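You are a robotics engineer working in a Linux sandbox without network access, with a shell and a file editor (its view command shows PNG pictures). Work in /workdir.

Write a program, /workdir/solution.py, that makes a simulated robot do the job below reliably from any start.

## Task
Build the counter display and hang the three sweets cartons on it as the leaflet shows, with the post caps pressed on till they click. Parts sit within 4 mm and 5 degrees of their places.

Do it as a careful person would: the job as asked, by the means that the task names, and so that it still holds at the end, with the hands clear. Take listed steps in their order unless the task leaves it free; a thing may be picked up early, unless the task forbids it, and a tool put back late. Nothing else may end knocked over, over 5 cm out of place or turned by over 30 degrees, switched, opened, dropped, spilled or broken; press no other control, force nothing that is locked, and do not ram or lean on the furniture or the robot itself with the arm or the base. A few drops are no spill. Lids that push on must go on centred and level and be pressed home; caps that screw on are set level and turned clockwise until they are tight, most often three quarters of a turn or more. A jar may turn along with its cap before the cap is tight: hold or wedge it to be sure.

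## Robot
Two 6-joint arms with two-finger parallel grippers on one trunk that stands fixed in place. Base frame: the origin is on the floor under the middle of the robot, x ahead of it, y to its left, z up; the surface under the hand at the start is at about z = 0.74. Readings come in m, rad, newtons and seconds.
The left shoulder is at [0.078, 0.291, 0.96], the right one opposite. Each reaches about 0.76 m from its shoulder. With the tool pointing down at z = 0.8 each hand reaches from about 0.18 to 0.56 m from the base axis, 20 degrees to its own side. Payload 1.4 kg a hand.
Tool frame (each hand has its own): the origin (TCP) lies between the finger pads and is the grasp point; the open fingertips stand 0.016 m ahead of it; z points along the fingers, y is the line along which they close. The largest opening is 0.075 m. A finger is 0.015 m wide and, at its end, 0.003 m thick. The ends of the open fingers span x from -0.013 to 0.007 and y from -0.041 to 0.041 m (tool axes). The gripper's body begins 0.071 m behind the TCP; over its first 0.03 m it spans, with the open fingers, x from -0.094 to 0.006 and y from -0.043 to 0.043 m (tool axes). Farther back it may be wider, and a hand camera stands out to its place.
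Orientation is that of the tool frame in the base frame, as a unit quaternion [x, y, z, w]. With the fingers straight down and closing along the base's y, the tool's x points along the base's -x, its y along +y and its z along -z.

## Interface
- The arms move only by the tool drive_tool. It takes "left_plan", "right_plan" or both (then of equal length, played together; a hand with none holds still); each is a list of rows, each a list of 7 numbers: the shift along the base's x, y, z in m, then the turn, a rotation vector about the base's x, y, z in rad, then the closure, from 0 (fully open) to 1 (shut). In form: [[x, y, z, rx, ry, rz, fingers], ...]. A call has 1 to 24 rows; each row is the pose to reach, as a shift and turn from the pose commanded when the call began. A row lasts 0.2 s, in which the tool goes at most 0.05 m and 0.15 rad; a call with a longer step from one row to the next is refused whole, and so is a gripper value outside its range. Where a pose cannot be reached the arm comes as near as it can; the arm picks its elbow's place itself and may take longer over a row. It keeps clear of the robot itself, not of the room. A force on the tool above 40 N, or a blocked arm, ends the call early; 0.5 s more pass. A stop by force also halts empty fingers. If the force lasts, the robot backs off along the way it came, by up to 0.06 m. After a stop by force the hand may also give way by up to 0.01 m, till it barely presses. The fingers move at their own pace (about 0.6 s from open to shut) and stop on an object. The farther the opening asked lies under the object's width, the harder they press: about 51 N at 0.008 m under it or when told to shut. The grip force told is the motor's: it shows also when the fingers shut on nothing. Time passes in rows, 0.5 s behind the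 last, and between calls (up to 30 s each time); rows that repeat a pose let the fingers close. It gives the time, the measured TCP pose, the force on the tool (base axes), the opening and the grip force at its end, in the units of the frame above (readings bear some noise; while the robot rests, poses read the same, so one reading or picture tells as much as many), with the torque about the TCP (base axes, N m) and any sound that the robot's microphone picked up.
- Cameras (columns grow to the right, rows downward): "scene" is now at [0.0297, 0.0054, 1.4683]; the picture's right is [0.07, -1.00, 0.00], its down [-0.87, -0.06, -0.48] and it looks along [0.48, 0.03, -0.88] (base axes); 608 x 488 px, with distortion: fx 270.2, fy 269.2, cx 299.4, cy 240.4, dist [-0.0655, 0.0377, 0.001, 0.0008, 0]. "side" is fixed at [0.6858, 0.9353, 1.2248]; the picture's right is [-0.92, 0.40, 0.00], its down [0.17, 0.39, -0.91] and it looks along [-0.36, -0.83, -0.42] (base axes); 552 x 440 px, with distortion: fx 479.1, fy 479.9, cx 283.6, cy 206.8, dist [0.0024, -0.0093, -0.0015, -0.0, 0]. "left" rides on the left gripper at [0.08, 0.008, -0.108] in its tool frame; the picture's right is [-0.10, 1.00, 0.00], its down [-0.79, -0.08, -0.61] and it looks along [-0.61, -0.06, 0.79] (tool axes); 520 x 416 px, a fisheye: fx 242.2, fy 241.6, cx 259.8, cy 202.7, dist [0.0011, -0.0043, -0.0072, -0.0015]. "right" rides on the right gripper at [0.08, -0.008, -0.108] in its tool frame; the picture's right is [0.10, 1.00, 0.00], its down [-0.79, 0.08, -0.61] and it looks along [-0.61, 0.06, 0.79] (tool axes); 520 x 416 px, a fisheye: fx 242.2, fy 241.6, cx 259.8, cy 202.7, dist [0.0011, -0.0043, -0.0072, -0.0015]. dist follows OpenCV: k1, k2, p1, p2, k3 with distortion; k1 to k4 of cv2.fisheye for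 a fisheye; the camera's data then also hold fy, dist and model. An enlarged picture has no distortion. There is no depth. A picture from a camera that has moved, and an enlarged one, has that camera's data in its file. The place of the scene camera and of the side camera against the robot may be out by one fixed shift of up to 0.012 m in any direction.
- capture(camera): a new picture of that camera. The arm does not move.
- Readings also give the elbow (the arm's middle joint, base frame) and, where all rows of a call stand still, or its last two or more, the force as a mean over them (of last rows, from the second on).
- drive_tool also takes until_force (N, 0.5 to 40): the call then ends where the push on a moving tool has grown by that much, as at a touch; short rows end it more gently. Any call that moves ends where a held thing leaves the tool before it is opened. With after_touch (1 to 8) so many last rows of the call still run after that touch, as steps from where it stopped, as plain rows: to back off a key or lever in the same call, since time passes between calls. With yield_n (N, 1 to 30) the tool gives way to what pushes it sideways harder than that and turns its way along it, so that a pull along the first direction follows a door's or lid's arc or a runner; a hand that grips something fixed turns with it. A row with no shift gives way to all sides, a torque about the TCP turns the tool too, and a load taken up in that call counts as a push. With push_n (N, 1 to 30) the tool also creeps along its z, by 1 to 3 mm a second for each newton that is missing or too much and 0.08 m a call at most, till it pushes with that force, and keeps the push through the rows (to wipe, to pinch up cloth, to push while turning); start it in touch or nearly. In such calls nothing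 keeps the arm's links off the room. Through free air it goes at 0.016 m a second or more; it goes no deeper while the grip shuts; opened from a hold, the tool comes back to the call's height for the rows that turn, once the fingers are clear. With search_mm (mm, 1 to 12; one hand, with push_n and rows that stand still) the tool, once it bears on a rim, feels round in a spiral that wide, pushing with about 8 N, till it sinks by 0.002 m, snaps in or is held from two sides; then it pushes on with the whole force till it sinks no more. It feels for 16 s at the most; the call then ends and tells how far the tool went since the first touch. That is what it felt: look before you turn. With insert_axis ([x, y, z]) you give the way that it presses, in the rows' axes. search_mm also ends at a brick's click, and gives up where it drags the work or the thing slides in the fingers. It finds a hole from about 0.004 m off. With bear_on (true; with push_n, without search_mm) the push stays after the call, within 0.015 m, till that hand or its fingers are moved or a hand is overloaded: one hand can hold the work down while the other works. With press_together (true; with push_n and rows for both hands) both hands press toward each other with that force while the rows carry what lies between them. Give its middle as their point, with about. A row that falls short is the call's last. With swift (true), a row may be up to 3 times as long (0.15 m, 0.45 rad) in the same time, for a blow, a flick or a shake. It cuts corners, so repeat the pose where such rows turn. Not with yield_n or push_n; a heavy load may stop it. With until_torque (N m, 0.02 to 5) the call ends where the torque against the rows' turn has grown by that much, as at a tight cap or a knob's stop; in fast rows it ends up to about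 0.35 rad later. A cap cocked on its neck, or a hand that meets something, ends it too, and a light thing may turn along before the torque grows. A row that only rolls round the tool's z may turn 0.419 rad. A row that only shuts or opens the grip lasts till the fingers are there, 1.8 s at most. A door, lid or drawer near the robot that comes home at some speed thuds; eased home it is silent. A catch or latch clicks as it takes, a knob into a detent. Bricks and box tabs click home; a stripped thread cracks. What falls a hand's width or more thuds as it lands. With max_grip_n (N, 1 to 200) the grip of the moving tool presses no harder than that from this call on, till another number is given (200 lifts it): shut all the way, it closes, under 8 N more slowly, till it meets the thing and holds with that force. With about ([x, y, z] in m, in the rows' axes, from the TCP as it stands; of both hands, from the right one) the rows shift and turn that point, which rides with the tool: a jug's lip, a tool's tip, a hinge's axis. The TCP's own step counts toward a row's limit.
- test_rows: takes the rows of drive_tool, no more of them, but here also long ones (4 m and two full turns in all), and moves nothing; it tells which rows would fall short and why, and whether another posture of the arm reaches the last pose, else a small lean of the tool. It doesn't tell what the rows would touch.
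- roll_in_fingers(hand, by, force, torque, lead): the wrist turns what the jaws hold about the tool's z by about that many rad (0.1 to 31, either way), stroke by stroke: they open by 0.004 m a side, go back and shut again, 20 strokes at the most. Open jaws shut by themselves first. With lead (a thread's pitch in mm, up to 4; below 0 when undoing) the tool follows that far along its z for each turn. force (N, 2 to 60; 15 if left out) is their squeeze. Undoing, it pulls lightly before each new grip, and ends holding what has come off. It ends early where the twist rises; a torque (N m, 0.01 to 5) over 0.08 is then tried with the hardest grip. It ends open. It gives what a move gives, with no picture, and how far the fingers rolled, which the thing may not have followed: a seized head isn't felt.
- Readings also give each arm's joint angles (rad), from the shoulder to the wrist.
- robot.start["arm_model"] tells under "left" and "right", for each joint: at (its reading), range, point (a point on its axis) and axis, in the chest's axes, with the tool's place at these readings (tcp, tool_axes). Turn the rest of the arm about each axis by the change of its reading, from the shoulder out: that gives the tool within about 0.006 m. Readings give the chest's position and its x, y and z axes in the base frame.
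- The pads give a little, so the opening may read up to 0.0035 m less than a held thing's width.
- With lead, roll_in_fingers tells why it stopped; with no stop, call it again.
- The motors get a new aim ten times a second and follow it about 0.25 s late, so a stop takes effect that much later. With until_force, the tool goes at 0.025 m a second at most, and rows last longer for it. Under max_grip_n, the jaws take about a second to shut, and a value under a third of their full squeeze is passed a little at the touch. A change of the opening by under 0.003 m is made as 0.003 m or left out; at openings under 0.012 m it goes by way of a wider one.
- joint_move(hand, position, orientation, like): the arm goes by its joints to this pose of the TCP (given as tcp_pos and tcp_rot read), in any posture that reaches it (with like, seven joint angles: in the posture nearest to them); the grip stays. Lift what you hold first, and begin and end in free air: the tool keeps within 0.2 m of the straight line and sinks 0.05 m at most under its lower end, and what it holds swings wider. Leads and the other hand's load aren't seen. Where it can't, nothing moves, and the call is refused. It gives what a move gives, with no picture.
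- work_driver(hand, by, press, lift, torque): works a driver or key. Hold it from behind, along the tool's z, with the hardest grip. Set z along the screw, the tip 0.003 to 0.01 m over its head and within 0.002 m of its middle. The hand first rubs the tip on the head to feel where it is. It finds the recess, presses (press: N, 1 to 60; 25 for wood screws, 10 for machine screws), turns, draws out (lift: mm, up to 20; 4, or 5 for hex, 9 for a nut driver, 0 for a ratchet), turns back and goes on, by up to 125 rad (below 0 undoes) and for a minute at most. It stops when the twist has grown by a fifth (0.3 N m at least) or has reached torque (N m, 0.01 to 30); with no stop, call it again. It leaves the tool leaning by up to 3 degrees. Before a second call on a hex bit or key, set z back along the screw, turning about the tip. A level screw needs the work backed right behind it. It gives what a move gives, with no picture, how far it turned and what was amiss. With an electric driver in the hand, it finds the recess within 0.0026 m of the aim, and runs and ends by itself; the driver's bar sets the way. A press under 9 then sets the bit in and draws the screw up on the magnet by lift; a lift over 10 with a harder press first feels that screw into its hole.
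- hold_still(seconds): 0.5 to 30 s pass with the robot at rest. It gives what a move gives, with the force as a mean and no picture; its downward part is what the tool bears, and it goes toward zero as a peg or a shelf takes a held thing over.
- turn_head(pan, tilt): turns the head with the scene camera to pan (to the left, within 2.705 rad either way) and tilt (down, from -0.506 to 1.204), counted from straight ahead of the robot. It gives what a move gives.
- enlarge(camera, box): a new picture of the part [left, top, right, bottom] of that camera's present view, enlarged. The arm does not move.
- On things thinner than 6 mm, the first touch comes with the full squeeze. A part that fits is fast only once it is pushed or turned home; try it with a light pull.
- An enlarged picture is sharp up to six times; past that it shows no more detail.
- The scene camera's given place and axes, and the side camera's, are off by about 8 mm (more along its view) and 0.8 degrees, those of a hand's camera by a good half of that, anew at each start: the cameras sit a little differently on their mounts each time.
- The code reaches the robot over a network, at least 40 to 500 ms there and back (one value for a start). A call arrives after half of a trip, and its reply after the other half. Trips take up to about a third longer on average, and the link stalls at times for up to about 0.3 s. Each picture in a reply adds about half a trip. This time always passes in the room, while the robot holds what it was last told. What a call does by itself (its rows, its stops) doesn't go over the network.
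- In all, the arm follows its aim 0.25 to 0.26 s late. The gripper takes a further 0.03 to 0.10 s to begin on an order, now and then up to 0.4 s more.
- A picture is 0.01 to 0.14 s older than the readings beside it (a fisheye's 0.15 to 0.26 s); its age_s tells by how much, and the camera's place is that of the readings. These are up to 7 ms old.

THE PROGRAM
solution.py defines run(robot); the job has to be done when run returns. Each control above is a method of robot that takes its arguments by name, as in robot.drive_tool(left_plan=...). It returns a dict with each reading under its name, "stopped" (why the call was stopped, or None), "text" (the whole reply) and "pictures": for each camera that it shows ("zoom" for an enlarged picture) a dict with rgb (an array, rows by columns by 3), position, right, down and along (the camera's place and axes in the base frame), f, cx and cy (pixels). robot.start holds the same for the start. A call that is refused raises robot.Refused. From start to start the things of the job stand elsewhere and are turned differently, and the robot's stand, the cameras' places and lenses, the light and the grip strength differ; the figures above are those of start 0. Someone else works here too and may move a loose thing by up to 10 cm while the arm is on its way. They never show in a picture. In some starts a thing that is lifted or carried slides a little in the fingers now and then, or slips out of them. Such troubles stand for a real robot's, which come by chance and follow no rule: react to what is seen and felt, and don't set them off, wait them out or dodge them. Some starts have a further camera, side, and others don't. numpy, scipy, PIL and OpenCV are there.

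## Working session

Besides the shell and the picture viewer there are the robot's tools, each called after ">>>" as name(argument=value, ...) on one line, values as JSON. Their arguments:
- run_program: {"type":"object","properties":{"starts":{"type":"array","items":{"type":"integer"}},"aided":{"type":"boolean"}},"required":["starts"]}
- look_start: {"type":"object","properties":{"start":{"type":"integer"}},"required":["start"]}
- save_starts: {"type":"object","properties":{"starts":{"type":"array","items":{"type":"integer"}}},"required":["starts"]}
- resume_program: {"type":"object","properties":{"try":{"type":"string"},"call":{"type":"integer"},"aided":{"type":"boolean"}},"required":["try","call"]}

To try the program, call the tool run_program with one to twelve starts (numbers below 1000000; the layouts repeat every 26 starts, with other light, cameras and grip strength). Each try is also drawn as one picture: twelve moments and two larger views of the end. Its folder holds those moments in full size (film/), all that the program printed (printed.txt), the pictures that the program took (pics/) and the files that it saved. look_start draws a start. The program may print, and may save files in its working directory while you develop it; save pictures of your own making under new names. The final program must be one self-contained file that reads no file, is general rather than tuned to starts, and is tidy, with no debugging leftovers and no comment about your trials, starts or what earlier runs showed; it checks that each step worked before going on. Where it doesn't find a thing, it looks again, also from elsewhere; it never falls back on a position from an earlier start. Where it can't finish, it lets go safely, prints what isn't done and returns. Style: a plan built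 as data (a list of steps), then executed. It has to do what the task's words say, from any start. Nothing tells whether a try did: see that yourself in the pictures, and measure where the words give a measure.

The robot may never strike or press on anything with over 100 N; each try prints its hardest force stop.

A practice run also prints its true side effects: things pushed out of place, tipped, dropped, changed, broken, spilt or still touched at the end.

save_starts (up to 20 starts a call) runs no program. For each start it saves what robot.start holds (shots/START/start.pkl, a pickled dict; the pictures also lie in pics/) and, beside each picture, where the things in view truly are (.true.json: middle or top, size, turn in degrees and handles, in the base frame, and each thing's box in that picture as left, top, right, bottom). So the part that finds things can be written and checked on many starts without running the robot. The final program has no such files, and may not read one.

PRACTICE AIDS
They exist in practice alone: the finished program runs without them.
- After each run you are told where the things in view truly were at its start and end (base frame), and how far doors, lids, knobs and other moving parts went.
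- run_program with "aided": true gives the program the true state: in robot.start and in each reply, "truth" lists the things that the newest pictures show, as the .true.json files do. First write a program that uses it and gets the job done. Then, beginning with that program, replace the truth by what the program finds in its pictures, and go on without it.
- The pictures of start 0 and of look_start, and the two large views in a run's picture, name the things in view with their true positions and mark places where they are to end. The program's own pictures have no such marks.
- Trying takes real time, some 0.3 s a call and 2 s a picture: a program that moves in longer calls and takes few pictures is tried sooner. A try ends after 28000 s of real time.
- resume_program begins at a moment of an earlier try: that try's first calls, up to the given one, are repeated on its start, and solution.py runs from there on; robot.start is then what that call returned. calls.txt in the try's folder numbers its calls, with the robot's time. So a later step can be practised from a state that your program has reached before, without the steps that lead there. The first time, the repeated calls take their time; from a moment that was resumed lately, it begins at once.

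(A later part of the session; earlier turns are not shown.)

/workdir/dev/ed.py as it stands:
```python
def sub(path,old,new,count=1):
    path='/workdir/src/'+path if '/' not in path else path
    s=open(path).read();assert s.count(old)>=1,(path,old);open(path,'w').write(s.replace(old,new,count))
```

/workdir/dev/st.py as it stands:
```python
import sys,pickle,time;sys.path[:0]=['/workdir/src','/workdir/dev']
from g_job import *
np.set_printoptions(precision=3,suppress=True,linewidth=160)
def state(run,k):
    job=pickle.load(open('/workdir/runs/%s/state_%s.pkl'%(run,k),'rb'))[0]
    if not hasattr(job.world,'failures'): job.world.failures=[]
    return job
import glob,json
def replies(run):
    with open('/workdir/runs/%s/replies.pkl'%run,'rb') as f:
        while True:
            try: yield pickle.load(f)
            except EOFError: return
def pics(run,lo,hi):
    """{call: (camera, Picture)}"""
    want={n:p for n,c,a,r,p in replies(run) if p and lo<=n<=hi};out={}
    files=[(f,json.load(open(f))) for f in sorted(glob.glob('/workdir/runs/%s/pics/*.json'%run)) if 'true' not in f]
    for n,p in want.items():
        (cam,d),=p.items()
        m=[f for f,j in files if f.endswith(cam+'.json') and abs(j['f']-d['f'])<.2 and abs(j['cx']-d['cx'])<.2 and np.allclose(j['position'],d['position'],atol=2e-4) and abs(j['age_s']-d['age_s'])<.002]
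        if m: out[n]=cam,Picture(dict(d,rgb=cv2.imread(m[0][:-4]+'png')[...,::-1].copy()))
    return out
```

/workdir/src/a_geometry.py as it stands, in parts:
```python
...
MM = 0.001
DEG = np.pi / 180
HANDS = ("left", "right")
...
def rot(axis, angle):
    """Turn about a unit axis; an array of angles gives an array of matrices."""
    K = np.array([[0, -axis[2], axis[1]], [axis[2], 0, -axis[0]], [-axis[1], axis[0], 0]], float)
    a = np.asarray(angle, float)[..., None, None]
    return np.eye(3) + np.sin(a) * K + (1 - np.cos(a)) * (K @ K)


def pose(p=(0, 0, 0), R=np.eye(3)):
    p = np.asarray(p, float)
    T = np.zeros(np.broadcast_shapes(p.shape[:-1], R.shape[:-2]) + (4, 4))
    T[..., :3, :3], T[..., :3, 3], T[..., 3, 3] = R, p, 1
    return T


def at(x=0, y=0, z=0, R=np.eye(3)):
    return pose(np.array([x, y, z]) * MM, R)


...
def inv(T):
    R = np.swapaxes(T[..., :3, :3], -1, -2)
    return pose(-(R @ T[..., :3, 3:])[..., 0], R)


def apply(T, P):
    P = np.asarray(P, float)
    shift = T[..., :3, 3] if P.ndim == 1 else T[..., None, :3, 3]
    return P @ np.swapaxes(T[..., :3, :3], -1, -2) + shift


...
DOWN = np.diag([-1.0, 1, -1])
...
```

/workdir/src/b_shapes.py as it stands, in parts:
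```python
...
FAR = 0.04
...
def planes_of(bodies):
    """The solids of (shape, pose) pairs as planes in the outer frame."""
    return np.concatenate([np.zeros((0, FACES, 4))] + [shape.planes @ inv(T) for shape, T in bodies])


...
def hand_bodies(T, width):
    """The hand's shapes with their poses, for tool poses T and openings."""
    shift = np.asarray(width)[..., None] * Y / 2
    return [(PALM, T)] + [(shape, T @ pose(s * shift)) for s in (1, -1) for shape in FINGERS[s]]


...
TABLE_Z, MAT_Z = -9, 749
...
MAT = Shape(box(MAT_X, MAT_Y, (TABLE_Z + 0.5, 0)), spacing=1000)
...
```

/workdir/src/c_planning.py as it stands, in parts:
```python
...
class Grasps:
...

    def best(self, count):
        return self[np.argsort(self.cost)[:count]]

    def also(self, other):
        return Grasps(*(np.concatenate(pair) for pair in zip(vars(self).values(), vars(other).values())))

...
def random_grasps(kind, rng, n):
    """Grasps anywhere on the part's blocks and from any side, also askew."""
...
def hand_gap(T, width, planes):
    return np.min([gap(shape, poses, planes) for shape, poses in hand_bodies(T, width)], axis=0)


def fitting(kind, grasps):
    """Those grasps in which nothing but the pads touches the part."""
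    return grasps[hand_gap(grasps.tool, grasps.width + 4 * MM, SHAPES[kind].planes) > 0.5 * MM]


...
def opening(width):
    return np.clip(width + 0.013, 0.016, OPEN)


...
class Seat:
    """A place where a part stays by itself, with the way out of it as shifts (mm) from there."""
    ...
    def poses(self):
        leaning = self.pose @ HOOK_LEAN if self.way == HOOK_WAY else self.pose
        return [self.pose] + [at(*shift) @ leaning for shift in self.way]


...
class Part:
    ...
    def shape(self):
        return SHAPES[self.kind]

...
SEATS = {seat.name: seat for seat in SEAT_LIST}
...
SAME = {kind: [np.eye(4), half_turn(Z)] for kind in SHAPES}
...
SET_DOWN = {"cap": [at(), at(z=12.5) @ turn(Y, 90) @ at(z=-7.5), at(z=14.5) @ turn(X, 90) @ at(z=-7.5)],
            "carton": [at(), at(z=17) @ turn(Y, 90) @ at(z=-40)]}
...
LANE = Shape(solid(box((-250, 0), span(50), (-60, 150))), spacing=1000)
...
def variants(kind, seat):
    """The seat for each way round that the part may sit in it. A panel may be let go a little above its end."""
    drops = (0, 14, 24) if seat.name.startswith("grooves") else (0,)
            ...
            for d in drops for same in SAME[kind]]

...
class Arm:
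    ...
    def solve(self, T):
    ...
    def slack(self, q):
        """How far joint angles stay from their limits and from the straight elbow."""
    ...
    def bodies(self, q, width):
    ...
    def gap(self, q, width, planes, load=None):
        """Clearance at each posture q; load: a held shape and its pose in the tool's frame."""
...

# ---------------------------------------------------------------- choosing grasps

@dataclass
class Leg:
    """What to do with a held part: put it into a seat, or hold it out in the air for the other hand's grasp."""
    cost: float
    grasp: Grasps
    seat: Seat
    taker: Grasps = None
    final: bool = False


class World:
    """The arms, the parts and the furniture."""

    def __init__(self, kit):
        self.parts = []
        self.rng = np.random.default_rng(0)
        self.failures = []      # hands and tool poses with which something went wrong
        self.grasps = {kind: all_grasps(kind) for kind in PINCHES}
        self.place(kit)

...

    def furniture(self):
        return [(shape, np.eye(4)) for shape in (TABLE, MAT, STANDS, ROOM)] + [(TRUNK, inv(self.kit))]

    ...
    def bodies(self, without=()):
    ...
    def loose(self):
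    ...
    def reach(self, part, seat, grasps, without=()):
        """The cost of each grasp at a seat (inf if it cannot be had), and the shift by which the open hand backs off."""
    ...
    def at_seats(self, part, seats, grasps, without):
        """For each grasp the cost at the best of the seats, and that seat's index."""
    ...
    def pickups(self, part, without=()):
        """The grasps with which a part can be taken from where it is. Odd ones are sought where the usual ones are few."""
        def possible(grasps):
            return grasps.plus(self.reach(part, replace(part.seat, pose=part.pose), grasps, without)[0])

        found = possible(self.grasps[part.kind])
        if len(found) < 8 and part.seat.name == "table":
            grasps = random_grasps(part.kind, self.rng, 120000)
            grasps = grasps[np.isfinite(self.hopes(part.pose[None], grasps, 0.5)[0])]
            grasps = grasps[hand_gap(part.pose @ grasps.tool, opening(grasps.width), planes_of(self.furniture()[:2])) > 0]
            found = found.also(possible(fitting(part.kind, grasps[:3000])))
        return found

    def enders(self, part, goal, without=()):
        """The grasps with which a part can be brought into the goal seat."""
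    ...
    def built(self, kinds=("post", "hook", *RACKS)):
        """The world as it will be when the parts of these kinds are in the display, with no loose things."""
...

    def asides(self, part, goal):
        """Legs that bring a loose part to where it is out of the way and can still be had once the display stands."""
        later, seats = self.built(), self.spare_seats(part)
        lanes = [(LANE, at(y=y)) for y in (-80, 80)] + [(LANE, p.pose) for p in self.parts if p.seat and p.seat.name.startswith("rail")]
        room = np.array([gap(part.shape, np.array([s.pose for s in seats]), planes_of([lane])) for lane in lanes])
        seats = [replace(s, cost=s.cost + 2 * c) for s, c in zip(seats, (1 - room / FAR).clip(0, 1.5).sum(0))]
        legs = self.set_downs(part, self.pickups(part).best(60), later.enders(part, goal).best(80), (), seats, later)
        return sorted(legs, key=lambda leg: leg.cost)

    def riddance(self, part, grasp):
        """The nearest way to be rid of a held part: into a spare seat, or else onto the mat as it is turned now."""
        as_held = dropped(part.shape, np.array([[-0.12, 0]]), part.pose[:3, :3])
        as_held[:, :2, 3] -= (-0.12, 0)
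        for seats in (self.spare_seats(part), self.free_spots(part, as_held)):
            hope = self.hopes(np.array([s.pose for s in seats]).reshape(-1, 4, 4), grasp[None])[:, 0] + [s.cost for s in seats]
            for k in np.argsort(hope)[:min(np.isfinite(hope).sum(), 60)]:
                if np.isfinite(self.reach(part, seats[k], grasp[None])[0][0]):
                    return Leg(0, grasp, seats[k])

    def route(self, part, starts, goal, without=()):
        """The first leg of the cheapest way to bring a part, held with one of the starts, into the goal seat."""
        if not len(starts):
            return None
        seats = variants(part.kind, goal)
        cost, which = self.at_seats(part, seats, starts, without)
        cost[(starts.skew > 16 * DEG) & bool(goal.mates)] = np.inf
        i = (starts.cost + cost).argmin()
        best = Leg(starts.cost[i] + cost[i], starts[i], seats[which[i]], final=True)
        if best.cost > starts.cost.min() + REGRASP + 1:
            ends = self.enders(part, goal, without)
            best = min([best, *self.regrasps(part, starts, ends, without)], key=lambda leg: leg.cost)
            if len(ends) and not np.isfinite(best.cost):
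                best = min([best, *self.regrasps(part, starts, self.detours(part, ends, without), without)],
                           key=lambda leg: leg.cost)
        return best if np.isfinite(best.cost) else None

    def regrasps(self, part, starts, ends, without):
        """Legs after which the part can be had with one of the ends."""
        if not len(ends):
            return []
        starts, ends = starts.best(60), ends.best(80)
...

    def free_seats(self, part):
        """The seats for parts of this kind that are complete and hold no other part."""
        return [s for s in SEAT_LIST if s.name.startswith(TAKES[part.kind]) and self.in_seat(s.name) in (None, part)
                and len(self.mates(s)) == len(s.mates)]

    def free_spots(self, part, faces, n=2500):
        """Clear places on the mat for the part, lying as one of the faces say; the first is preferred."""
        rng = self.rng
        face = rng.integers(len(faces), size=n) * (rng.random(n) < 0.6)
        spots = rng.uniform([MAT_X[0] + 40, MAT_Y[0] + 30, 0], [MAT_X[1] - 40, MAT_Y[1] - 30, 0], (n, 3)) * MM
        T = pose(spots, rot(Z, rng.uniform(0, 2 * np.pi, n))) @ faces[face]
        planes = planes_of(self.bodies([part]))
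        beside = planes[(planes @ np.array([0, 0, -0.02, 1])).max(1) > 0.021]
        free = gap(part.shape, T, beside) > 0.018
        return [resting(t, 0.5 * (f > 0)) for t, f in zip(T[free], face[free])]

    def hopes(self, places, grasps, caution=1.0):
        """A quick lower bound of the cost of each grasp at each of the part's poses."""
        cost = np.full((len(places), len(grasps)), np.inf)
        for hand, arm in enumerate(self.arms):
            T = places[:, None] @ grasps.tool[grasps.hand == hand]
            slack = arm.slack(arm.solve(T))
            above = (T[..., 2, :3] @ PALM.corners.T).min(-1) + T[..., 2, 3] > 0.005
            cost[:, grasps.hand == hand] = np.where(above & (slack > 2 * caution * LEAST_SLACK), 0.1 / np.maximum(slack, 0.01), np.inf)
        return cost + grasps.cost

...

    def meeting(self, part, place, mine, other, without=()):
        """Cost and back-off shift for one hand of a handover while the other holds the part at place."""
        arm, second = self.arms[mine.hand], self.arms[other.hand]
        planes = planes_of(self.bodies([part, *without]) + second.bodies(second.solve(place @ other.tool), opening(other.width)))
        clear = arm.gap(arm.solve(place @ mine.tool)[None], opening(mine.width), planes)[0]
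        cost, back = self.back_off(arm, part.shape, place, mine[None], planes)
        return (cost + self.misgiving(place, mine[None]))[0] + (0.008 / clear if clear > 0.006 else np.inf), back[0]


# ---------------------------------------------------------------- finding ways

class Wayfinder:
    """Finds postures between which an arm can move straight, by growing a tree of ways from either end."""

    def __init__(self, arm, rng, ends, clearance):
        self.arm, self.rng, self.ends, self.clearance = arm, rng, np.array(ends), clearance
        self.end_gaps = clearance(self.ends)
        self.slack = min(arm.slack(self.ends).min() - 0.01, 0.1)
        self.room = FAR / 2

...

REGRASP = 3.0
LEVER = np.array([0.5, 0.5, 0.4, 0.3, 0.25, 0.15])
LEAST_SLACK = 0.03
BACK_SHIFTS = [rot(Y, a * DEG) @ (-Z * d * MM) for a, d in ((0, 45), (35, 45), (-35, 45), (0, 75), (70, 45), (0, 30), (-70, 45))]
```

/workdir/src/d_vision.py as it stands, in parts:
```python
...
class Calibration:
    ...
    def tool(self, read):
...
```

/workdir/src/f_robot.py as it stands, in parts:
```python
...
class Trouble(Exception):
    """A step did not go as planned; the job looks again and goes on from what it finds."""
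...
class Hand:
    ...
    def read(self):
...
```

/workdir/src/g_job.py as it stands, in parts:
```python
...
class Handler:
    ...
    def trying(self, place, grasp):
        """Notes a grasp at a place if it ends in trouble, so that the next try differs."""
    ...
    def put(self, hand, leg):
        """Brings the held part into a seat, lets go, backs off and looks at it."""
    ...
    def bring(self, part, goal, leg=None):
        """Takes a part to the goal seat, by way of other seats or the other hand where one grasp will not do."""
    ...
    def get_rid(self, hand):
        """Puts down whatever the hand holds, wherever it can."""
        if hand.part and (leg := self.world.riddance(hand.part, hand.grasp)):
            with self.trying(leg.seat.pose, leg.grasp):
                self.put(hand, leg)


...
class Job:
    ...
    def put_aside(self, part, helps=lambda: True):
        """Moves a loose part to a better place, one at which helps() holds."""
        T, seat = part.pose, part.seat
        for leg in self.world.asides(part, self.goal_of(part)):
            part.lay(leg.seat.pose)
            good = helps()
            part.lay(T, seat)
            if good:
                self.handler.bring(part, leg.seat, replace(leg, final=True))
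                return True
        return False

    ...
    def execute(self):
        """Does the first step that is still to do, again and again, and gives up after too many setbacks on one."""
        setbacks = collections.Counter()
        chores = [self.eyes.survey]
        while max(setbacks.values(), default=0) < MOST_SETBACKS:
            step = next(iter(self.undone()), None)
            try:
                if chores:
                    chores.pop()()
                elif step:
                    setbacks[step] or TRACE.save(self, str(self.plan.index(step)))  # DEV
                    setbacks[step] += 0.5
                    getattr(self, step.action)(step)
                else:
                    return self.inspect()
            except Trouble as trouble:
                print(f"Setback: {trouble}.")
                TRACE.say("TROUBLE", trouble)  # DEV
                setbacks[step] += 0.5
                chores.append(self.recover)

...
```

```bash
cd /workdir/dev; cat > /tmp/q1.py <<'E'
from st import *
job=state('018_start106',10);w=job.world
print('kit',w.kit[:3,3])
for p in w.loose(): print(p.name,(p.middle*1000).round(),p.pose[2,:3].round(2))
cap=[p for p in w.loose() if p.kind=='cap'][0]
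e=w.enders(cap,SEATS['top 1'])
print(len(e))
for k in np.argsort(e.cost)[:40]: g=e[k];print(HANDS[g.hand],g.cost.round(2),(g.tool[:3,3]*1000).round(),'z',g.tool[:3,2].round(2),'x',g.tool[:3,0].round(2),g.width)
s=w.pickups(cap);print(len(s))
for k in np.argsort(s.cost)[:10]: g=s[k];print(HANDS[g.hand],g.cost.round(2),(g.tool[:3,3]*1000).round(),'z',g.tool[:3,2].round(2),'x',g.tool[:3,0].round(2),g.width)
E
OMP_NUM_THREADS=1 PYTHONPATH=.:$PYTHONPATH python3 /tmp/q1.py; cd ..; cat src/b_shapes.py | sed -n 1,140p
```

```text
kit [0.515 0.076 0.749]
red carton [-105.   64.   48.] [0. 0. 1.]
yellow carton [ 226. -309.    8.] [-1.  0.  0.]
pink carton [-158. -195.   48.] [-0. -0.  1.]
cap [-149. -258.    8.] [-0.  0.  1.]
108
right 1.05 [10.  0. 10.] z [-0.98  0.   -0.17] x [ 0.17  0.   -0.98] 0.029
right 1.05 [-10.   0.  10.] z [ 0.98  0.   -0.17] x [-0.17  0.   -0.98] 0.029
left 1.05 [-10.   0.   8.] z [1. 0. 0.] x [ 0.  0. -1.] 0.029
left 1.05 [10.  0.  9.] z [-1.  0. -0.] x [ 0.  0. -1.] 0.029
left 1.06 [10.  0. 10.] z [-0.98  0.   -0.17] x [ 0.17  0.   -0.98] 0.029
left 1.06 [-10.   0.  10.] z [ 0.98  0.   -0.17] x [-0.17  0.   -0.98] 0.029
right 1.06 [-10.   0.   8.] z [1. 0. 0.] x [ 0.  0. -1.] 0.029
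right 1.06 [10.  0.  9.] z [-1.  0. -0.] x [ 0.  0. -1.] 0.029
right 1.14 [-9.  0. 12.] z [ 0.94  0.   -0.34] x [-0.34  0.   -0.94] 0.029
right 1.14 [ 9.  0. 12.] z [-0.94  0.   -0.34] x [ 0.34  0.   -0.94] 0.029
left 1.14 [10.  0.  7.] z [-0.98  0.    0.17] x [-0.17  0.   -0.98] 0.029
left 1.14 [-10.   0.   7.] z [0.98 0.   0.17] x [ 0.17  0.   -0.98] 0.029
left 1.16 [ 9.  0. 12.] z [-0.94  0.   -0.34] x [ 0.34  0.   -0.94] 0.029
left 1.16 [-9.  0. 12.] z [ 0.94  0.   -0.34] x [-0.34  0.   -0.94] 0.029
right 1.18 [10.  0.  7.] z [-0.98  0.    0.17] x [-0.17  0.   -0.98] 0.029
right 1.18 [-10.   0.   7.] z [0.98 0.   0.17] x [ 0.17  0.   -0.98] 0.029
right 1.18 [-10.   0.  12.] z [ 0.98  0.   -0.17] x [-0.17  0.   -0.98] 0.029
right 1.18 [10.  0. 12.] z [-0.98  0.   -0.17] x [ 0.17  0.   -0.98] 0.029
left 1.18 [10.  0. 11.] z [-1.  0. -0.] x [ 0.  0. -1.] 0.029
left 1.18 [-10.   0.  10.] z [1. 0. 0.] x [ 0.  0. -1.] 0.029
right 1.19 [ 8.  0. 13.] z [-0.87  0.   -0.5 ] x [ 0.5   0.   -0.87] 0.029
right 1.19 [-8.  0. 13.] z [ 0.87  0.   -0.5 ] x [-0.5   0.   -0.87] 0.029
left 1.19 [-10.   0.  12.] z [ 0.98  0.   -0.17] x [-0.17  0.   -0.98] 0.029
left 1.19 [10.  0. 12.] z [-0.98  0.   -0.17] x [ 0.17  0.   -0.98] 0.029
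right 1.19 [10.  0. 11.] z [-1.  0. -0.] x [ 0.  0. -1.] 0.029
right 1.19 [-10.   0.  10.] z [1. 0. 0.] x [ 0.  0. -1.] 0.029
left 1.24 [-8.  0. 13.] z [ 0.87  0.   -0.5 ] x [-0.5   0.   -0.87] 0.029
left 1.24 [ 8.  0. 13.] z [-0.87  0.   -0.5 ] x [ 0.5   0.   -0.87] 0.029
left 1.26 [10.  0.  9.] z [-0.98  0.    0.17] x [-0.17  0.   -0.98] 0.029
left 1.26 [-10.   0.   9.] z [0.98 0.   0.17] x [ 0.17  0.   -0.98] 0.029
right 1.27 [-9.  0. 14.] z [ 0.94  0.   -0.34] x [-0.34  0.   -0.94] 0.029
right 1.27 [ 9.  0. 14.] z [-0.94  0.   -0.34] x [ 0.34  0.   -0.94] 0.029
right 1.27 [-7.  0. 15.] z [ 0.77  0.   -0.64] x [-0.64  0.   -0.77] 0.029
right 1.27 [ 7.  0. 15.] z [-0.77  0.   -0.64] x [ 0.64  0.   -0.77] 0.029
right 1.28 [-10.   0.  14.] z [ 0.98  0.   -0.17] x [-0.17  0.   -0.98] 0.029
right 1.28 [10.  0. 14.] z [-0.98  0.   -0.17] x [ 0.17  0.   -0.98] 0.029
left 1.28 [10.  0. 12.] z [-1.  0. -0.] x [ 0.  0. -1.] 0.029
left 1.28 [-10.   0.  12.] z [1. 0. 0.] x [ 0.  0. -1.] 0.029
left 1.29 [ 9.  0. 14.] z [-0.94  0.   -0.34] x [ 0.34  0.   -0.94] 0.029
left 1.29 [-9.  0. 14.] z [ 0.94  0.   -0.34] x [-0.34  0.   -0.94] 0.029
14
right 0.95 [ 3.  0. 21.] z [-0.17  0.   -0.98] x [-0.98  0.    0.17] 0.029
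right 1.0 [ 1.  0. 21.] z [ 0.  0. -1.] x [-1.  0. -0.] 0.029
right 1.03 [ 1.  0. 20.] z [ 0.  0. -1.] x [-1.  0. -0.] 0.029
right 1.03 [ 3.  0. 19.] z [-0.17  0.   -0.98] x [-0.98  0.    0.17] 0.029
right 1.04 [ 4.  0. 20.] z [-0.34  0.   -0.94] x [-0.94  0.    0.34] 0.029
right 1.15 [-1.  0. 21.] z [ 0.17  0.   -0.98] x [-0.98  0.   -0.17] 0.029
right 1.2 [-1.  0. 20.] z [ 0.17  0.   -0.98] x [-0.98  0.   -0.17] 0.029
right 1.2 [ 4.  0. 19.] z [-0.34  0.   -0.94] x [-0.94  0.    0.34] 0.029
right 1.26 [ 1.  0. 18.] z [ 0.  0. -1.] x [-1.  0. -0.] 0.029
right 1.36 [ 6.  0. 19.] z [-0.5   0.   -0.87] x [-0.87  0.    0.5 ] 0.029
from a_geometry import *  # DEV


# ---------------------------------------------------------------- shapes

FACES, GROUP = 12, 16
FAR = 0.04


class Shape:
    """Edges to look for, convex solids that hide and obstruct, and surface points that must stay clear."""

    def __init__(self, *pieces, spacing=10, pad=0):
        edges = [e for edges, _ in pieces for e in edges]
        self.edges = np.array([e[:2] for e in edges], float).reshape(-1, 2, 3) * MM
        self.radii = np.array([e[2] if len(e) > 2 else 0 for e in edges]) * MM
        hulls = [ConvexHull(np.array(v, float) * MM) for _, solids in pieces for v in solids]
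        self.planes = np.array([self._planes(h) for h in hulls]).reshape(-1, FACES, 4)
        self.corners = np.vstack([h.points for h in hulls] or [self.edges.reshape(-1, 3)])
        self.hulls = [h.points for h in hulls]
        self.centre = (self.corners.min(0) + self.corners.max(0)) / 2
        self.radius = norm(self.corners - self.centre, axis=1).max()
        self.pad = pad * MM
        if hulls:
            groups = np.array(self._groups(np.vstack([self._skin(h, spacing * MM) for h in hulls])))
            self.points = groups.reshape(-1, 3)
            self.groups = np.ascontiguousarray(np.insert(groups, 3, 1, axis=2).transpose(0, 2, 1), np.float32)
            self.middles = self.groups.mean(2)
            self.spreads = norm(self.groups - self.middles[..., None], axis=1).max(1)

    def bare(self):
        """The same shape with no edges to look for."""
        other = copy.copy(self)
        other.edges, other.radii = self.edges[:0], self.radii[:0]
        return other

    @staticmethod
    def _planes(hull):
        bounds = np.vstack([np.c_[np.eye(3), -hull.max_bound], np.c_[-np.eye(3), hull.min_bound]])
        planes = np.unique(hull.equations.round(6) + 0.0, axis=0)
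        extra = [b for b in bounds if (planes[:, :3] @ b[:3]).max() < 0.999]
        return np.resize(np.vstack([planes, *extra]), (FACES, 4))

    @staticmethod
    def _skin(hull, spacing):
        found = []
        for a, b, c in hull.points[hull.simplices]:
            for u in np.linspace(0, 1, int(max(norm(b - a), norm(c - a)) / spacing * 2) + 2):
                found.append(np.linspace(a + u * (b - a), a + u * (c - a), int(u * norm(c - b) / spacing * 2) + 2))
        found = np.vstack(found)
        depth = np.sort(found @ Shape._planes(hull)[:, :3].T + Shape._planes(hull)[:, 3], axis=1)
        found = found[np.argsort(-(depth > -1e-6).sum(1), kind="stable")]
        return np.vstack([hull.points, found[np.unique((found / spacing).round(), axis=0, return_index=True)[1]]])

    @staticmethod
    def _groups(points):
        if len(points) <= GROUP:
            return [np.resize(points, (GROUP, 3))]
        points = points[np.argsort(points[:, np.ptp(points, axis=0).argmax()])]
        half = GROUP * max(1, round(len(points) / GROUP / 2))
        return Shape._groups(points[:half]) + Shape._groups(points[half:])


def loop(P):
    return [(P[i - 1], P[i]) for i in range(len(P))]


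def prism(A, B):
    return loop(A) + loop(B) + list(zip(A, B)), [list(A) + list(B)]


def rect(x, y, z):
    return [(x[0], y[0], z), (x[1], y[0], z), (x[1], y[1], z), (x[0], y[1], z)]


def box(x, y, z):
    return prism(rect(x, y, z[0]), rect(x, y, z[1]))


def plate(x, outline):
    return prism(*[[(face, y, z) for y, z in outline] for face in x])


def rounded(edges, radius):
    """The outlines of rods along these edges, which lie to either side as seen from the camera."""
    return [(a, b, s * radius) for a, b in edges for s in (1, -1)]


def span(half, middle=0):
    return middle - half, middle + half


def lines(piece):
    return piece[0], []


def solid(piece):
    return [], piece[1]


def planes_of(bodies):
    """The solids of (shape, pose) pairs as planes in the outer frame."""
    return np.concatenate([np.zeros((0, FACES, 4))] + [shape.planes @ inv(T) for shape, T in bodies])


def gap(shape, T, planes):
    """For each of the poses T, how far the shape stays from the solids; at most FAR."""
    out = np.full(len(T), FAR)
    if not len(planes) or not len(T):
        return out
    planes, T = planes.astype(np.float32), T.astype(np.float32)
    centres = T @ np.append(shape.centre, 1).astype(np.float32)
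    s, i = np.nonzero((np.swapaxes(planes, 0, 1) @ centres.T).max(0) < FAR + shape.radius + shape.pad)
    local = planes[s] @ T[i]
    g, k = np.nonzero((shape.middles @ local.transpose(1, 2, 0)).max(0) < FAR / 2 + shape.spreads[:, None] + shape.pad)
    distances = np.ascontiguousarray(np.swapaxes(local[k] @ shape.groups[g], 0, 1))
    np.minimum.at(out, i[k], distances.max(0).min(1) - shape.pad)
    return out


def hidden(P, eye, planes, skin=0.0004):
    """Which points have a solid between them and the eye."""
    at_eye = planes @ np.append(eye, 1)
    outside = at_eye.max(1) + 2 * min(skin, 0) > 0
    planes, at_eye = planes[outside], at_eye[outside]
    height = (planes[..., :3] @ P.T + planes[..., 3:] + skin).astype(np.float32)
    rise = at_eye[..., None].astype(np.float32) + skin - height
    t = -height / np.where(np.abs(rise) < 1e-9, 1e-9, rise)
    return (np.where(rise < 0, t, 0).max(1).clip(0) < np.where(rise >= 0, t, 1).min(1).clip(None, 1)).any(0)


# ---------------------------------------------------------------- the robot's shape

OPEN = 0.075


def finger(s, z, x, thick, **kw):
    return Shape(solid(prism(*[rect((x[i], 7), (0, s * thick[i]), z[i]) for i in (0, 1)])), **kw)
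```

```bash
cd /workdir; sed -n 140,236p src/b_shapes.py; cat dev/bench1.py | head -30; grep -n "def joints_for" -A32 src/a_geometry.py
```

```text
FINGERS = {s: [finger(s, (16, -15), (-5, -34), (3, 10), spacing=3.5),
               finger(s, (-15, -62), (-34, -100), (10, 29), spacing=9, pad=0.5)] for s in (1, -1)}
PALM = Shape(solid(box((-94, 7), span(43), (-85, -62))), solid(box((-90, -12), span(31), (-190, -85))),
             solid(box((-15, 75), span(14), (-131, -117))), solid(box((71, 105), span(23), (-140, -104))), spacing=12, pad=3)
LIMBS = [Shape(solid(box(*size)), spacing=28, pad=8) for size in (
    (span(45, 10), span(48), (-110, 40)), (span(42), span(46), (-40, 305)),
    ((-10, 250), span(38), (18, 98)), ((-35, 100), span(38), (-108, 38)))]


def hand_bodies(T, width):
    """The hand's shapes with their poses, for tool poses T and openings."""
    shift = np.asarray(width)[..., None] * Y / 2
    return [(PALM, T)] + [(shape, T @ pose(s * shift)) for s in (1, -1) for shape in FINGERS[s]]


TRUNK = Shape(solid(box((-80, 138), span(455), (795, 848))), solid(box((-65, 15), span(40), (848, 1400))),
              solid(box((-70, 70), span(70), (1400, 1520))))
# The arms refuse to come nearer to the trunk than this, going by their own readings.
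GUARD = Shape(solid(prism(*[[(x, y, z) for x, z in ((-100, 775), (148, 775), (160, 787), (160, 858), (148, 870), (-100, 870))]
                            for y in span(478)])), solid(box((-65, 40), span(65), (848, 1400))), spacing=2000)


# ---------------------------------------------------------------- the kit

TABLE_Z, MAT_Z = -9, 749
POST_X, POST_Y, POST_TOP = 25, 120, 260
NOTCHES = (70, 0, -70)
HOLDERS = ((95, -230), (95, -320))
RACK_Y, RACKS = 315, {"sign": -120, "plain": -30, "notched": 60}
RAIL_Y, RAIL_TOP = (-220, -290, -360), 50
MAT_X, MAT_Y = (-210, 150), span(450)

TABLE_X, TABLE_Y = (-255, 470), (-570, 560)
MAT = Shape(box(MAT_X, MAT_Y, (TABLE_Z + 0.5, 0)), spacing=1000)
STANDS = Shape(*[box(span(21.5, x), span(23.5, y), (0, 30)) for x, y in HOLDERS],
               *[box((x + s * 4, x + s * 11.7), span(70, RACK_Y), (0, 17.5)) for x in RACKS.values() for s in (-1, 1)],
               box(span(3), span(95, RAIL_Y[1]), (0, RAIL_TOP)), spacing=1000)
FOOT = Shape(box(span(64.7), span(149.8), (2.3, 9.8)),
             *[box(span(13.8, POST_X), span(15.8, s * POST_Y), (9.8, 45)) for s in (-1, 1)], spacing=1000)
TABLE = Shape(solid(box((-250, 600), (-600, 1500), (-60, TABLE_Z))), spacing=2000)
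ROOM = Shape(solid(prism(rect((165, 420), (40, 520), TABLE_Z), rect((260, 420), (40, 520), 270))),
             solid(box((170, 500), (480, 1200), (TABLE_Z, 150))), solid(box((-40, 170), (540, 1200), (TABLE_Z, 10))),
             solid(box((480, 600), span(1500), (-100, 1500))), spacing=2000)


def slots():
    return [(loop([(x, -2.5, z - 5.5), (x, 2.5, z - 5.5), (x, 2.5, z + 5.5), (x, -2.5, z + 5.5)]), [])
            for x in (-10.1, 10.1) for z in 45 + 20 * np.arange(9)]


def notched_board():
    top = [(-114, 85)]
    for y in sorted(NOTCHES):
        top += [(y - 12.5, 85), (y - 10.5, 81), (y - 10.5, 77), (y + 10.5, 77), (y + 10.5, 81), (y + 12.5, 85)]
    top.append((114, 85))
    teeth = [solid(plate(span(3), t)) for t in ([(-114, 77)] + top[:4], top[4:10], top[10:16], top[16:] + [(114, 77)])]
    return Shape(lines(plate(span(3), [(-114, 0)] + top + [(114, 0)])), solid(box(span(3), span(114), (0, 77))), *teeth)


def carton():
    tab = [(-26, 65), (-26, 89), (-19, 96), (19, 96), (26, 89), (26, 65)]
    hole = [(-12, 71), (-12, 80), (0, 88), (12, 80), (12, 71)]
    frame = ([(-26, 65), (-26, 71), (26, 71), (26, 65)], [(-26, 88), (-26, 89), (-19, 96), (19, 96), (26, 89), (26, 88)],
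             *[[(s * 26, 71), (s * 26, 88), (s * 12, 88), (s * 12, 71)] for s in (1, -1)])
    return Shape(box(span(17), span(26), (0, 50)), prism(rect(span(17), span(26), 50), rect(span(1.5), span(26), 65.5)),
                 lines(plate(span(1.5), tab)), lines(plate(span(1.5), hole)), *[solid(plate(span(1.5), f)) for f in frame])


def hook():
    def rod(a, b):
        ring = [2 * np.array([0, np.cos(t), np.sin(t)]) for t in np.arange(4) * np.pi / 2]
        return rounded([(a, b)], 2), [[end + r for end in (a, b) for r in ring]]

    root, knee, tip = np.array([[-6.7, 0, -30], [-52.8, 0, -30], [-59.4, 0, -24.8]])
    return Shape(box((-6.7, -3.7), span(10), (-40, 0)), box(span(6.7), span(10), (0, 4)), box((3.7, 6.7), span(10), (-17, 0)),
                 rod(root, knee), rod(knee, tip), spacing=5)


def cap():
    crown = rounded(loop(rect(span(10.2), span(12.2), 13)), 2)
    mouth = loop(rect(span(10.3), span(12.3), 0))
    return Shape(box(span(12.35), span(14.35), (0, 8)), (crown + mouth, []), solid(box(span(12.5), span(14.5), (8, 13.2))),
                 solid(prism(rect(span(12.5), span(14.5), 13.2), rect(span(10.6), span(12.6), 15.2))), spacing=6)


SHAPES = {
    "foot": FOOT,
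    "post": Shape(box((-10, -3.4), span(12), (0, 250)), box((3.4, 10), span(12), (0, 250)),
                  solid(box(span(4), span(5), (0, 250))), *slots()),
    "plain": Shape(box(span(3), span(114), (0, 70))),
    "notched": notched_board(),
    "sign": Shape(box(span(3), span(114), (0, 50))),
    "hook": hook(),
    "cap": cap(),
    "carton": carton(),
}
from bench0 import *
import copy
def loose_of(truth,K):
    out=[]
    for t in truth:
        n=t['name']
        if 'carton' in n or 'cap' in n:
            kind='cap' if 'cap' in n else 'carton'
            c=apply(inv(K),t['centre']);h=7.5 if kind=='cap' else 48
            # yaw is that of the long (y) axis
            R=rot(Z,(t['yaw']-90)*DEG)@rot(Y,t['tilt']*DEG)
            if 0<t['tilt']<60 and kind=='cap': R=rot(Y if abs(c[1])<.42 else -X,t['tilt']*DEG*np.sign(c[0] if abs(c[1])<.42 else c[1]))@rot(Z,(t['yaw']-90)*DEG)
            T=pose(c,R)@at(z=-h)
            if t['tilt']==0: T[2,3]=0 if c[2]>h*MM-.003 else -.009
            out.append(Part(n,kind,T,resting(T),n.split()[0] if kind=='carton' else None))
    return out
def kit_parts():
    start=[('post','holder 0'),('post','holder 1'),('plain','rack plain'),('notched','rack notched'),('hook','rail 0'),('hook','rail 1'),('hook','rail 2'),('sign','rack sign')]
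    return [Part(k,k,SEATS[s].pose,SEATS[s]) for k,s in start]
GOALS=['socket 0','socket 1','grooves plain','grooves notched','notch 0','notch 1','notch 2','grooves sign','top 0','top 1','peg 0','peg 1','peg 2']
def bring(w,p,goal,without=()):
    out='';held=None;total=None
    for _ in range(5):
        leg=w.route(p,held if held is not None else w.pickups(p,without),goal,without)
        if leg is None: return None,out+' FAIL'
        total=total or leg.cost
        out+=' %s>%s'%(HANDS[leg.grasp.hand][0],'goal' if leg.final else leg.seat.name)
        held=None if leg.taker is None else replace(leg.taker[None],cost=np.zeros(1))
        p.pose=leg.seat.pose;p.seat=leg.seat
        if leg.final: p.pose=goal.pose;return total,out
119:def joints_for(side, T):
120-    """Joint angles for tool poses in the shoulder's frame. Out of reach, the elbow is left straight."""
121-    R = T[..., :3, :3]
122-    W = T[..., :3, 3] - R @ WRIST_TO_TCP
123-    azimuth = np.arctan2(W[..., 1], W[..., 0])
124-    R = rot(Z, -azimuth) @ R
125-    pitch, yaw = np.arctan2(R[..., 0, 2], -R[..., 2, 2]), np.arcsin(np.clip(R[..., 1, 2], -1, 1))
126-    out = np.hypot(W[..., 0], W[..., 1]) - 0.02 - WRIST * np.sin(pitch)
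127-    up = W[..., 2] + WRIST * np.cos(pitch)
128-    far = np.hypot(out, up)
129-    shoulder = np.arctan2(out, up) - np.arccos(np.clip((UPPER**2 + far**2 - FOREARM @ FOREARM) / (2 * UPPER * far), -1, 1))
130-    lean = FORE_ANGLE - np.arctan2(up - UPPER * np.cos(shoulder), out - UPPER * np.sin(shoulder))
131-    M = rot(X, -yaw) @ rot(Y, pitch) @ R @ DOWN
132-    return np.stack([-side * azimuth, shoulder, lean - shoulder + np.pi / 2, np.pi / 2 - pitch - lean,
133-                     np.pi / 2 + side * yaw, side * np.arctan2(M[..., 1, 0], M[..., 0, 0])], -1)
134-
135-
136-def gravity_load(side, q):
137-    """Torque of the arm's own weight about each joint."""
138-    F = links(side, q)
139-    masses = ((1, 1.2, [0, 0, 0.13]), (2, 1.0, [0.12, 0, 0.05]), (3, 0.45, [0.01, 0, -0.06]),
140-              (4, 0.4, [0, 0, -0.035]), (5, 0.6, [-0.04, 0, -0.085]))
141-    axes = (-side * Z, F[1][:3, 1], F[2][:3, 1], F[3][:3, 1], side * F[4][:3, 0], side * F[4][:3, 2])
142-    load = np.zeros(6)
143-    for link, mass, centre in masses:
144-        for j in range(link + 1):
145-            r = apply(F[link], centre) - F[min(j, 4)][:3, 3]
146-            load[j] += 9.81 * mass * (r[0] * axes[j][1] - r[1] * axes[j][0])
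147-    return load
```

```bash
cd /workdir; cp -r src /workdir/dev/src_1030; cat > /tmp/e1.py <<'E'
from ed import sub
import re
f='/workdir/src/c_planning.py'
s=open(f).read()
def cut(a,b,new):
    global s
    i=s.index(a);j=s.index(b,i);s=s[:i]+new+s[j:]
cut('    def best(self, count):','    def also(','''    def some(self, count, rng):
        """At most count of them: half are the cheapest, the others are drawn by lot."""
        order = np.argsort(self.cost)
        rng.shuffle(order[count // 2:])
        return self[order[:count]]

''')
s=s.replace('''def fitting(kind, grasps):''','''def lowest(bodies):
    """The height of the lowest point of shapes at their poses."""
    return np.min([(T[..., 2, :3] @ shape.corners.T).min(-1) + T[..., 2, 3] - shape.pad for shape, T in bodies], axis=0)


def fitting(kind, grasps):''')
s=s.replace('''        self.rng = np.random.default_rng(0)
        self.failures''','''        self.rng = np.random.default_rng(0)
        self.seed = 0           # plans drawn with one seed agree with each other
        self.failures''')
s=s.replace('''    def furniture(self):''','''    def lots(self, draw=0):
        return np.random.default_rng([self.seed, draw])

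    def furniture(self):''')
s=s.replace('''random_grasps(part.kind, self.rng, 120000)
            grasps = grasps[np.isfinite(self.hopes(part.pose[None], grasps, 0.5)[0])]
            grasps = grasps[hand_gap(part.pose @ grasps.tool, opening(grasps.width), planes_of(self.furniture()[:2])) > 0]
''','''random_grasps(part.kind, self.lots(), 120000)
            grasps = grasps[np.isfinite(self.hopes(part.pose[None], grasps, LEAST_SLACK, TABLE_Z * MM)[0])]
            grasps = grasps[hand_gap(part.pose @ grasps.tool, opening(grasps.width), MAT.planes) > 0]
''')
cut('    def asides(self, part, goal):','    def free_seats(','''    def asides(self, part, goal):
        """Legs that bring a loose part to where it is out of the way and can still be had once the display stands."""
        later, rng = self.built(), self.lots()
        seats, starts, ends = self.spare_seats(part, rng), self.pickups(part).some(80, rng), later.enders(part, goal).some(120, rng)
        lanes = [(LANE, at(y=y)) for y in (-80, 80)] + [(LANE, p.pose) for p in self.parts if p.seat and p.seat.name.startswith("rail")]
        room = np.array([gap(part.shape, poses_of(seats), planes_of([lane])) for lane in lanes])
        extra = [s.cost for s in seats] + 2 * (1 - room / FAR).clip(0, 1.5).sum(0)
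        hope = extra + sum((self.hopes(poses_of(seats), g) + g.cost).min(1, initial=np.inf) for g in (starts, ends))
        legs = []
        for k in hopeful(hope, 80):
            before = starts.cost + self.reach(part, seats[k], starts)[0]
            cost = before.min() + extra[k]
            if np.isfinite(cost) and np.isfinite(cost := cost + (ends.cost + later.reach(part, seats[k], ends)[0]).min()):
                legs.append(Leg(cost, starts[before.argmin()], seats[k], final=True))
            if len(legs) == 8:
                break
        return sorted(legs, key=lambda leg: leg.cost)

    def riddance(self, part, grasp):
        """The best way to be rid of a held part: into a spare seat, or else onto the mat as flat as the hand can lay it."""
        tilts = rot(X, np.array([0, 15, -15, 30, -30]) * DEG)[:, None] @ rot(Y, np.arange(-60, 61, 15) * DEG)
        faces = pose(R=tilts.reshape(-1, 3, 3) @ DOWN @ grasp.tool[:3, :3].T) @ pose(-part.shape.centre)
        faces[:, 2, 3] -= np.minimum(lowest([(part.shape, faces)]), lowest(hand_bodies(faces @ grasp.tool, opening(grasp.width))) - MM)
        faces = faces[np.argsort(apply(faces, part.shape.centre[None])[:, 0, 2])]
        for seats in (self.spare_seats(part, self.rng), *[self.free_spots(part, faces[:n], self.rng) for n in (3, 12, 45)]):
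            for k in hopeful(self.hopes(poses_of(seats), grasp[None])[:, 0] + [s.cost for s in seats], 60):
                if np.isfinite(self.reach(part, seats[k], grasp[None])[0][0]):
                    return Leg(0, grasp, seats[k])

    def route(self, part, starts, goal, without=()):
        """The first leg of the cheapest way to bring a part, held with one of the starts, into the goal seat."""
        if not len(starts):
            return None
        seats = variants(part.kind, goal)
        cost, which = self.at_seats(part, seats, starts, without)
        cost[(starts.skew > 16 * DEG) & bool(goal.mates)] = np.inf
        i = (starts.cost + cost).argmin()
        best = Leg(starts.cost[i] + cost[i], starts[i], seats[which[i]], final=True)
        if best.cost > starts.cost.min() + REGRASP + 1 and len(ends := self.enders(part, goal, without)):
            for draw, between in enumerate((0, 300, 500)):
                best = Router(self, part, without, starts, ends, between, self.lots(draw)).first_leg(best)
                if np.isfinite(best.cost):
                    break
        return best if np.isfinite(best.cost) else None

    def spare_seats(self, part, rng):
        """Free places where the part can be put down for a while."""
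        if part.kind not in SET_DOWN:
            return [v for s in self.free_seats(part) if not s.name.startswith("grooves") for v in variants(part.kind, s)[:2]]
        first, *others = SET_DOWN[part.kind]
        return self.free_spots(part, np.array([first] + [face @ same for face in others for same in SAME[part.kind]]), rng)

''')
s=s.replace('def free_spots(self, part, faces, n=2500):','def free_spots(self, part, faces, rng, n=2500):').replace('''the first is preferred."""
        rng = self.rng
''','''the first is preferred."""
''')
cut('    def hopes(self','    def meeting(','''    def hopes(self, places, grasps, slack=2 * LEAST_SLACK, floor=0.0):
        """A quick guess at the cost of each grasp at each of the part's poses, from the joints' limits and the floor alone."""
        cost = np.full((len(places), len(grasps)), np.inf)
        for hand, arm in enumerate(self.arms):
            g = np.flatnonzero(grasps.hand == hand)
            T = places[:, None] @ grasps.tool[g]
            room = arm.slack(arm.solve(T))
            p, k = np.nonzero(room > slack)
            above = lowest(hand_bodies(T[p, k], opening(grasps.width[g[k]]))) > floor
            cost[p, g[k]] = np.where(above, 0.1 / room[p, k], np.inf)
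        return cost

''')
s=s.replace('''

# ---------------------------------------------------------------- finding ways
''','''

class Router:
    """Seeks the cheapest chain of set-downs and handovers from one of the start grasps to one of the end grasps.

    Each link has a guessed cost at first, and is checked in full only once it lies on the best chain.
    """

    def __init__(self, world, part, without, starts, ends, between, rng):
        self.world, self.part, self.without = world, part, without
        starts, ends, usual = starts.some(80, rng), ends.some(120, rng), world.grasps[part.kind]
        self.grasps = grasps = starts.also(usual[rng.permutation(len(usual))[:between]]).also(ends)
        self.is_start, self.is_end = np.arange(len(grasps)) < len(starts), np.arange(len(grasps)) >= len(grasps) - len(ends)
        self.seats = world.spare_seats(part, rng)
        self.at_seat = world.hopes(poses_of(self.seats), grasps)
        self.passing = np.full((len(grasps), len(grasps)), np.inf)
        self.seat_checked, self.meetings = np.zeros(len(self.seats), bool), {}
        if between or part.kind not in SET_DOWN:
            middles = apply(inv(world.kit), rng.uniform([0.25, -0.15, 0.93], [0.42, 0.2, 1.12], (1500, 3)))
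            places = pose(middles, Rotation.random(len(middles), rng).as_matrix()) @ pose(-part.shape.centre)
            self.places = places[gap(part.shape, places, planes_of(world.bodies([part, *without]))) >= 0.03]
            self.in_air = world.hopes(self.places, grasps) + (part.kind in SET_DOWN)
            for a in np.flatnonzero(~self.is_end):
                b = np.flatnonzero(~self.is_start & (grasps.hand != grasps.hand[a]))
                b = b[hand_gap(grasps.tool[b], opening(grasps.width[b]), planes_of(hand_bodies(grasps.tool[a], opening(grasps.width[a])))) > 0.008]
                there = self.in_air[np.isfinite(self.in_air[:, a])]
                self.passing[a, b] = (there[:, a, None] + there[:, b]).min(0, initial=np.inf)

    def best_chain(self, distrust):
        """The cheapest chain's cost and its links (grasp, seat or None, next grasp); unchecked links cost distrust more."""
        at_seat = self.at_seat + distrust / 2 * ~self.seat_checked[:, None]
        passing = self.passing + distrust
        for a, b in self.meetings:
            passing[a, b] = self.passing[a, b]
        to_go = np.where(self.is_end, 0, np.inf)
        while True:
            taking = np.where(self.is_start, np.inf, REGRASP + self.grasps.cost + to_go)
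            by_seat = at_seat + ((at_seat + taking).min(1) + [s.cost for s in self.seats])[:, None]
            by_air = passing + taking
            shorter = np.minimum(by_seat.min(0, initial=np.inf), by_air.min(1))
            if not (shorter < to_go).any():
                break
            to_go = np.minimum(to_go, shorter)
        total = np.where(self.is_start, self.grasps.cost + to_go, np.inf)
        links, a = [], total.argmin()
        while np.isfinite(total.min()) and not self.is_end[a]:
            seat = None if by_air[a].min() == to_go[a] else by_seat[:, a].argmin()
            links.append((a, seat, (by_air[a] if seat is None else at_seat[seat] + taking).argmin()))
            a = links[-1][2]
        return total.min(), links

    def check(self, a, seat, b):
        """Puts a link's true cost in place of the guess. Grasps that disappoint are trusted less elsewhere."""
        world, grasps = self.world, self.grasps
        if seat is not None:
            g = np.isfinite(self.at_seat[seat])
            self.at_seat[seat, g] = world.reach(self.part, self.seats[seat], grasps[g], self.without)[0]
            self.seat_checked[seat] = True
            self.at_seat[np.ix_(~self.seat_checked, g & np.isinf(self.at_seat[seat]))] += 0.05
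            return
        hope, cost, place = self.in_air[:, a] + self.in_air[:, b], np.inf, None
        for place, k in ((self.places[k], k) for k in hopeful(hope, 3)):
            cost = hope[k] + sum(world.meeting(self.part, place, grasps[i], grasps[j], self.without)[0] for i, j in ((a, b), (b, a)))
            if np.isfinite(cost):
                break
        else:
            self.passing[a] += 0.1
            self.passing[:, b] += 0.1
        self.passing[a, b], self.meetings[a, b] = cost, Seat("air", place, ())

    def first_leg(self, rival):
        """The first leg of the best chain that holds up, or the rival leg if there is no cheaper one."""
        for distrust in np.r_[0.5 + 0.04 * np.arange(150), 1e3]:
            cost, links = self.best_chain(distrust)
            if cost >= min(rival.cost, 1e3):
                break
            unchecked = [(a, seat, b) for a, seat, b in links if not ((a, b) in self.meetings if seat is None else self.seat_checked[seat])]
            if not unchecked:
                a, seat, b = links[0]
                return Leg(cost, self.grasps[a], *((self.meetings[a, b], self.grasps[b]) if seat is None else (self.seats[seat],)))
            self.check(*unchecked[0])
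        return rival


# ---------------------------------------------------------------- finding ways
''')
s=s.replace('''# ---------------------------------------------------------------- choosing grasps

''','''# ---------------------------------------------------------------- choosing grasps

REGRASP = 3.0
LEAST_SLACK = 0.03
BACK_SHIFTS = [rot(Y, a * DEG) @ (-Z * d * MM) for a, d in ((0, 45), (35, 45), (-35, 45), (0, 75), (70, 45), (0, 30), (-70, 45))]


def poses_of(seats):
    return np.array([seat.pose for seat in seats]).reshape(-1, 4, 4)


def hopeful(costs, count):
    """The indices of the lowest finite costs."""
    return np.argsort(costs)[:min(np.isfinite(costs).sum(), count)]


''')
i=s.index('\n\nREGRASP = 3.0\nLEVER');s=s[:i]
s=s.replace('''class Wayfinder:''','''LEVER = np.array([0.5, 0.5, 0.4, 0.3, 0.25, 0.15])     # about how far the arm's parts move for a radian of each joint


class Wayfinder:''')
open(f,'w').write(s)
g='/workdir/src/g_job.py'
sub(g,'self.handler.bring(part, leg.seat, replace(leg, final=True))','self.handler.bring(part, leg.seat, leg)')
sub(g,'''        if hand.part and (leg := self.world.riddance(hand.part, hand.grasp)):
            with self.trying(leg.seat.pose, leg.grasp):
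                self.put(hand, leg)
''','''        if not hand.part:
            return
        leg = self.world.riddance(hand.part, hand.grasp)
        if leg is None:
            raise Trouble(f"there is nowhere to put the {hand.part.name} down")
        with self.trying(leg.seat.pose, leg.grasp):
            self.put(hand, leg)
''')
sub(g,'''                setbacks[step] += 0.5
                chores.append''','''                setbacks[step] += 0.5
                self.world.seed += 1
                chores.append''')
sub('/workdir/dev/st.py',"    return job\n","    job.world.seed=getattr(job.world,'seed',0)\n    return job\n")
E
PYTHONPATH=dev python3 /tmp/e1.py; grep -n "\.best(\|hopes(\|spare_seats(\|free_spots(" src/*.py | grep -v "def "; grep -n "^def apply" -A6 src/a_geometry.py; grep -n "^def rot" -A8 src/a_geometry.py
cat > /tmp/q2.py <<'E'
from st import *
job=state('018_start106',10);w=job.world
print({k:len(v) for k,v in w.grasps.items()})
cap=[p for p in w.loose() if p.kind=='cap'][0]
import c_planning
chk=Router.check;n=[0]
def c(s,*a): n[0]+=1;return chk(s,*a)
Router.check=c
for w.seed in range(4):
    n[0]=0;t=time.time();leg=w.route(cap,w.pickups(cap),SEATS['top 1']);print('%.1fs'%(time.time()-t),n,leg and (leg.cost,leg.seat.name,leg.seat.pose[:3,3],leg.grasp.tool[:3,2]))
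E
cd dev; OMP_NUM_THREADS=1 PYTHONPATH=.:$PYTHONPATH python3 /tmp/q2.py
```

```text
src/c_planning.py:442:            grasps = grasps[np.isfinite(self.hopes(part.pose[None], grasps, LEAST_SLACK, TABLE_Z * MM)[0])]
src/c_planning.py:466:        seats, starts, ends = self.spare_seats(part, rng), self.pickups(part).some(80, rng), later.enders(part, goal).some(120, rng)
src/c_planning.py:470:        hope = extra + sum((self.hopes(poses_of(seats), g) + g.cost).min(1, initial=np.inf) for g in (starts, ends))
src/c_planning.py:487:        for seats in (self.spare_seats(part, self.rng), *[self.free_spots(part, faces[:n], self.rng) for n in (3, 12, 45)]):
src/c_planning.py:488:            for k in hopeful(self.hopes(poses_of(seats), grasp[None])[:, 0] + [s.cost for s in seats], 60):
src/c_planning.py:513:        return self.free_spots(part, np.array([first] + [face @ same for face in others for same in SAME[part.kind]]), rng)
src/c_planning.py:562:        self.seats = world.spare_seats(part, rng)
src/c_planning.py:563:        self.at_seat = world.hopes(poses_of(self.seats), grasps)
src/c_planning.py:570:            self.in_air = world.hopes(self.places, grasps) + (part.kind in SET_DOWN)
64:def apply(T, P):
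65-    P = np.asarray(P, float)
66-    shift = T[..., :3, 3] if P.ndim == 1 else T[..., None, :3, 3]
67-    return P @ np.swapaxes(T[..., :3, :3], -1, -2) + shift
68-
69-
70-def twist(d):
37:def rot(axis, angle):
38-    """Turn about a unit axis; an array of angles gives an array of matrices."""
39-    K = np.array([[0, -axis[2], axis[1]], [axis[2], 0, -axis[0]], [-axis[1], axis[0], 0]], float)
40-    a = np.asarray(angle, float)[..., None, None]
41-    return np.eye(3) + np.sin(a) * K + (1 - np.cos(a)) * (K @ K)
42-
43-
44-def pose(p=(0, 0, 0), R=np.eye(3)):
45-    p = np.asarray(p, float)
{'post': 1168, 'plain': 728, 'notched': 252, 'sign': 792, 'hook': 612, 'cap': 864, 'carton': 988}
0.3s [12] (np.float64(7.098297163856081), 'table', array([-0.081, -0.398,  0.   ]), array([ 0.,  0., -1.]))
0.3s [14] (np.float64(7.181836387123311), 'table', array([-0.072, -0.33 ,  0.   ]), array([-0.174,  0.   , -0.985]))
0.4s [16] (np.float64(7.327403163958196), 'table', array([-0.061, -0.354,  0.   ]), array([ 0.174,  0.   , -0.985]))
0.4s [13] (np.float64(7.096126036374125), 'table', array([-0.065, -0.335,  0.   ]), array([ 0.,  0., -1.]))
```

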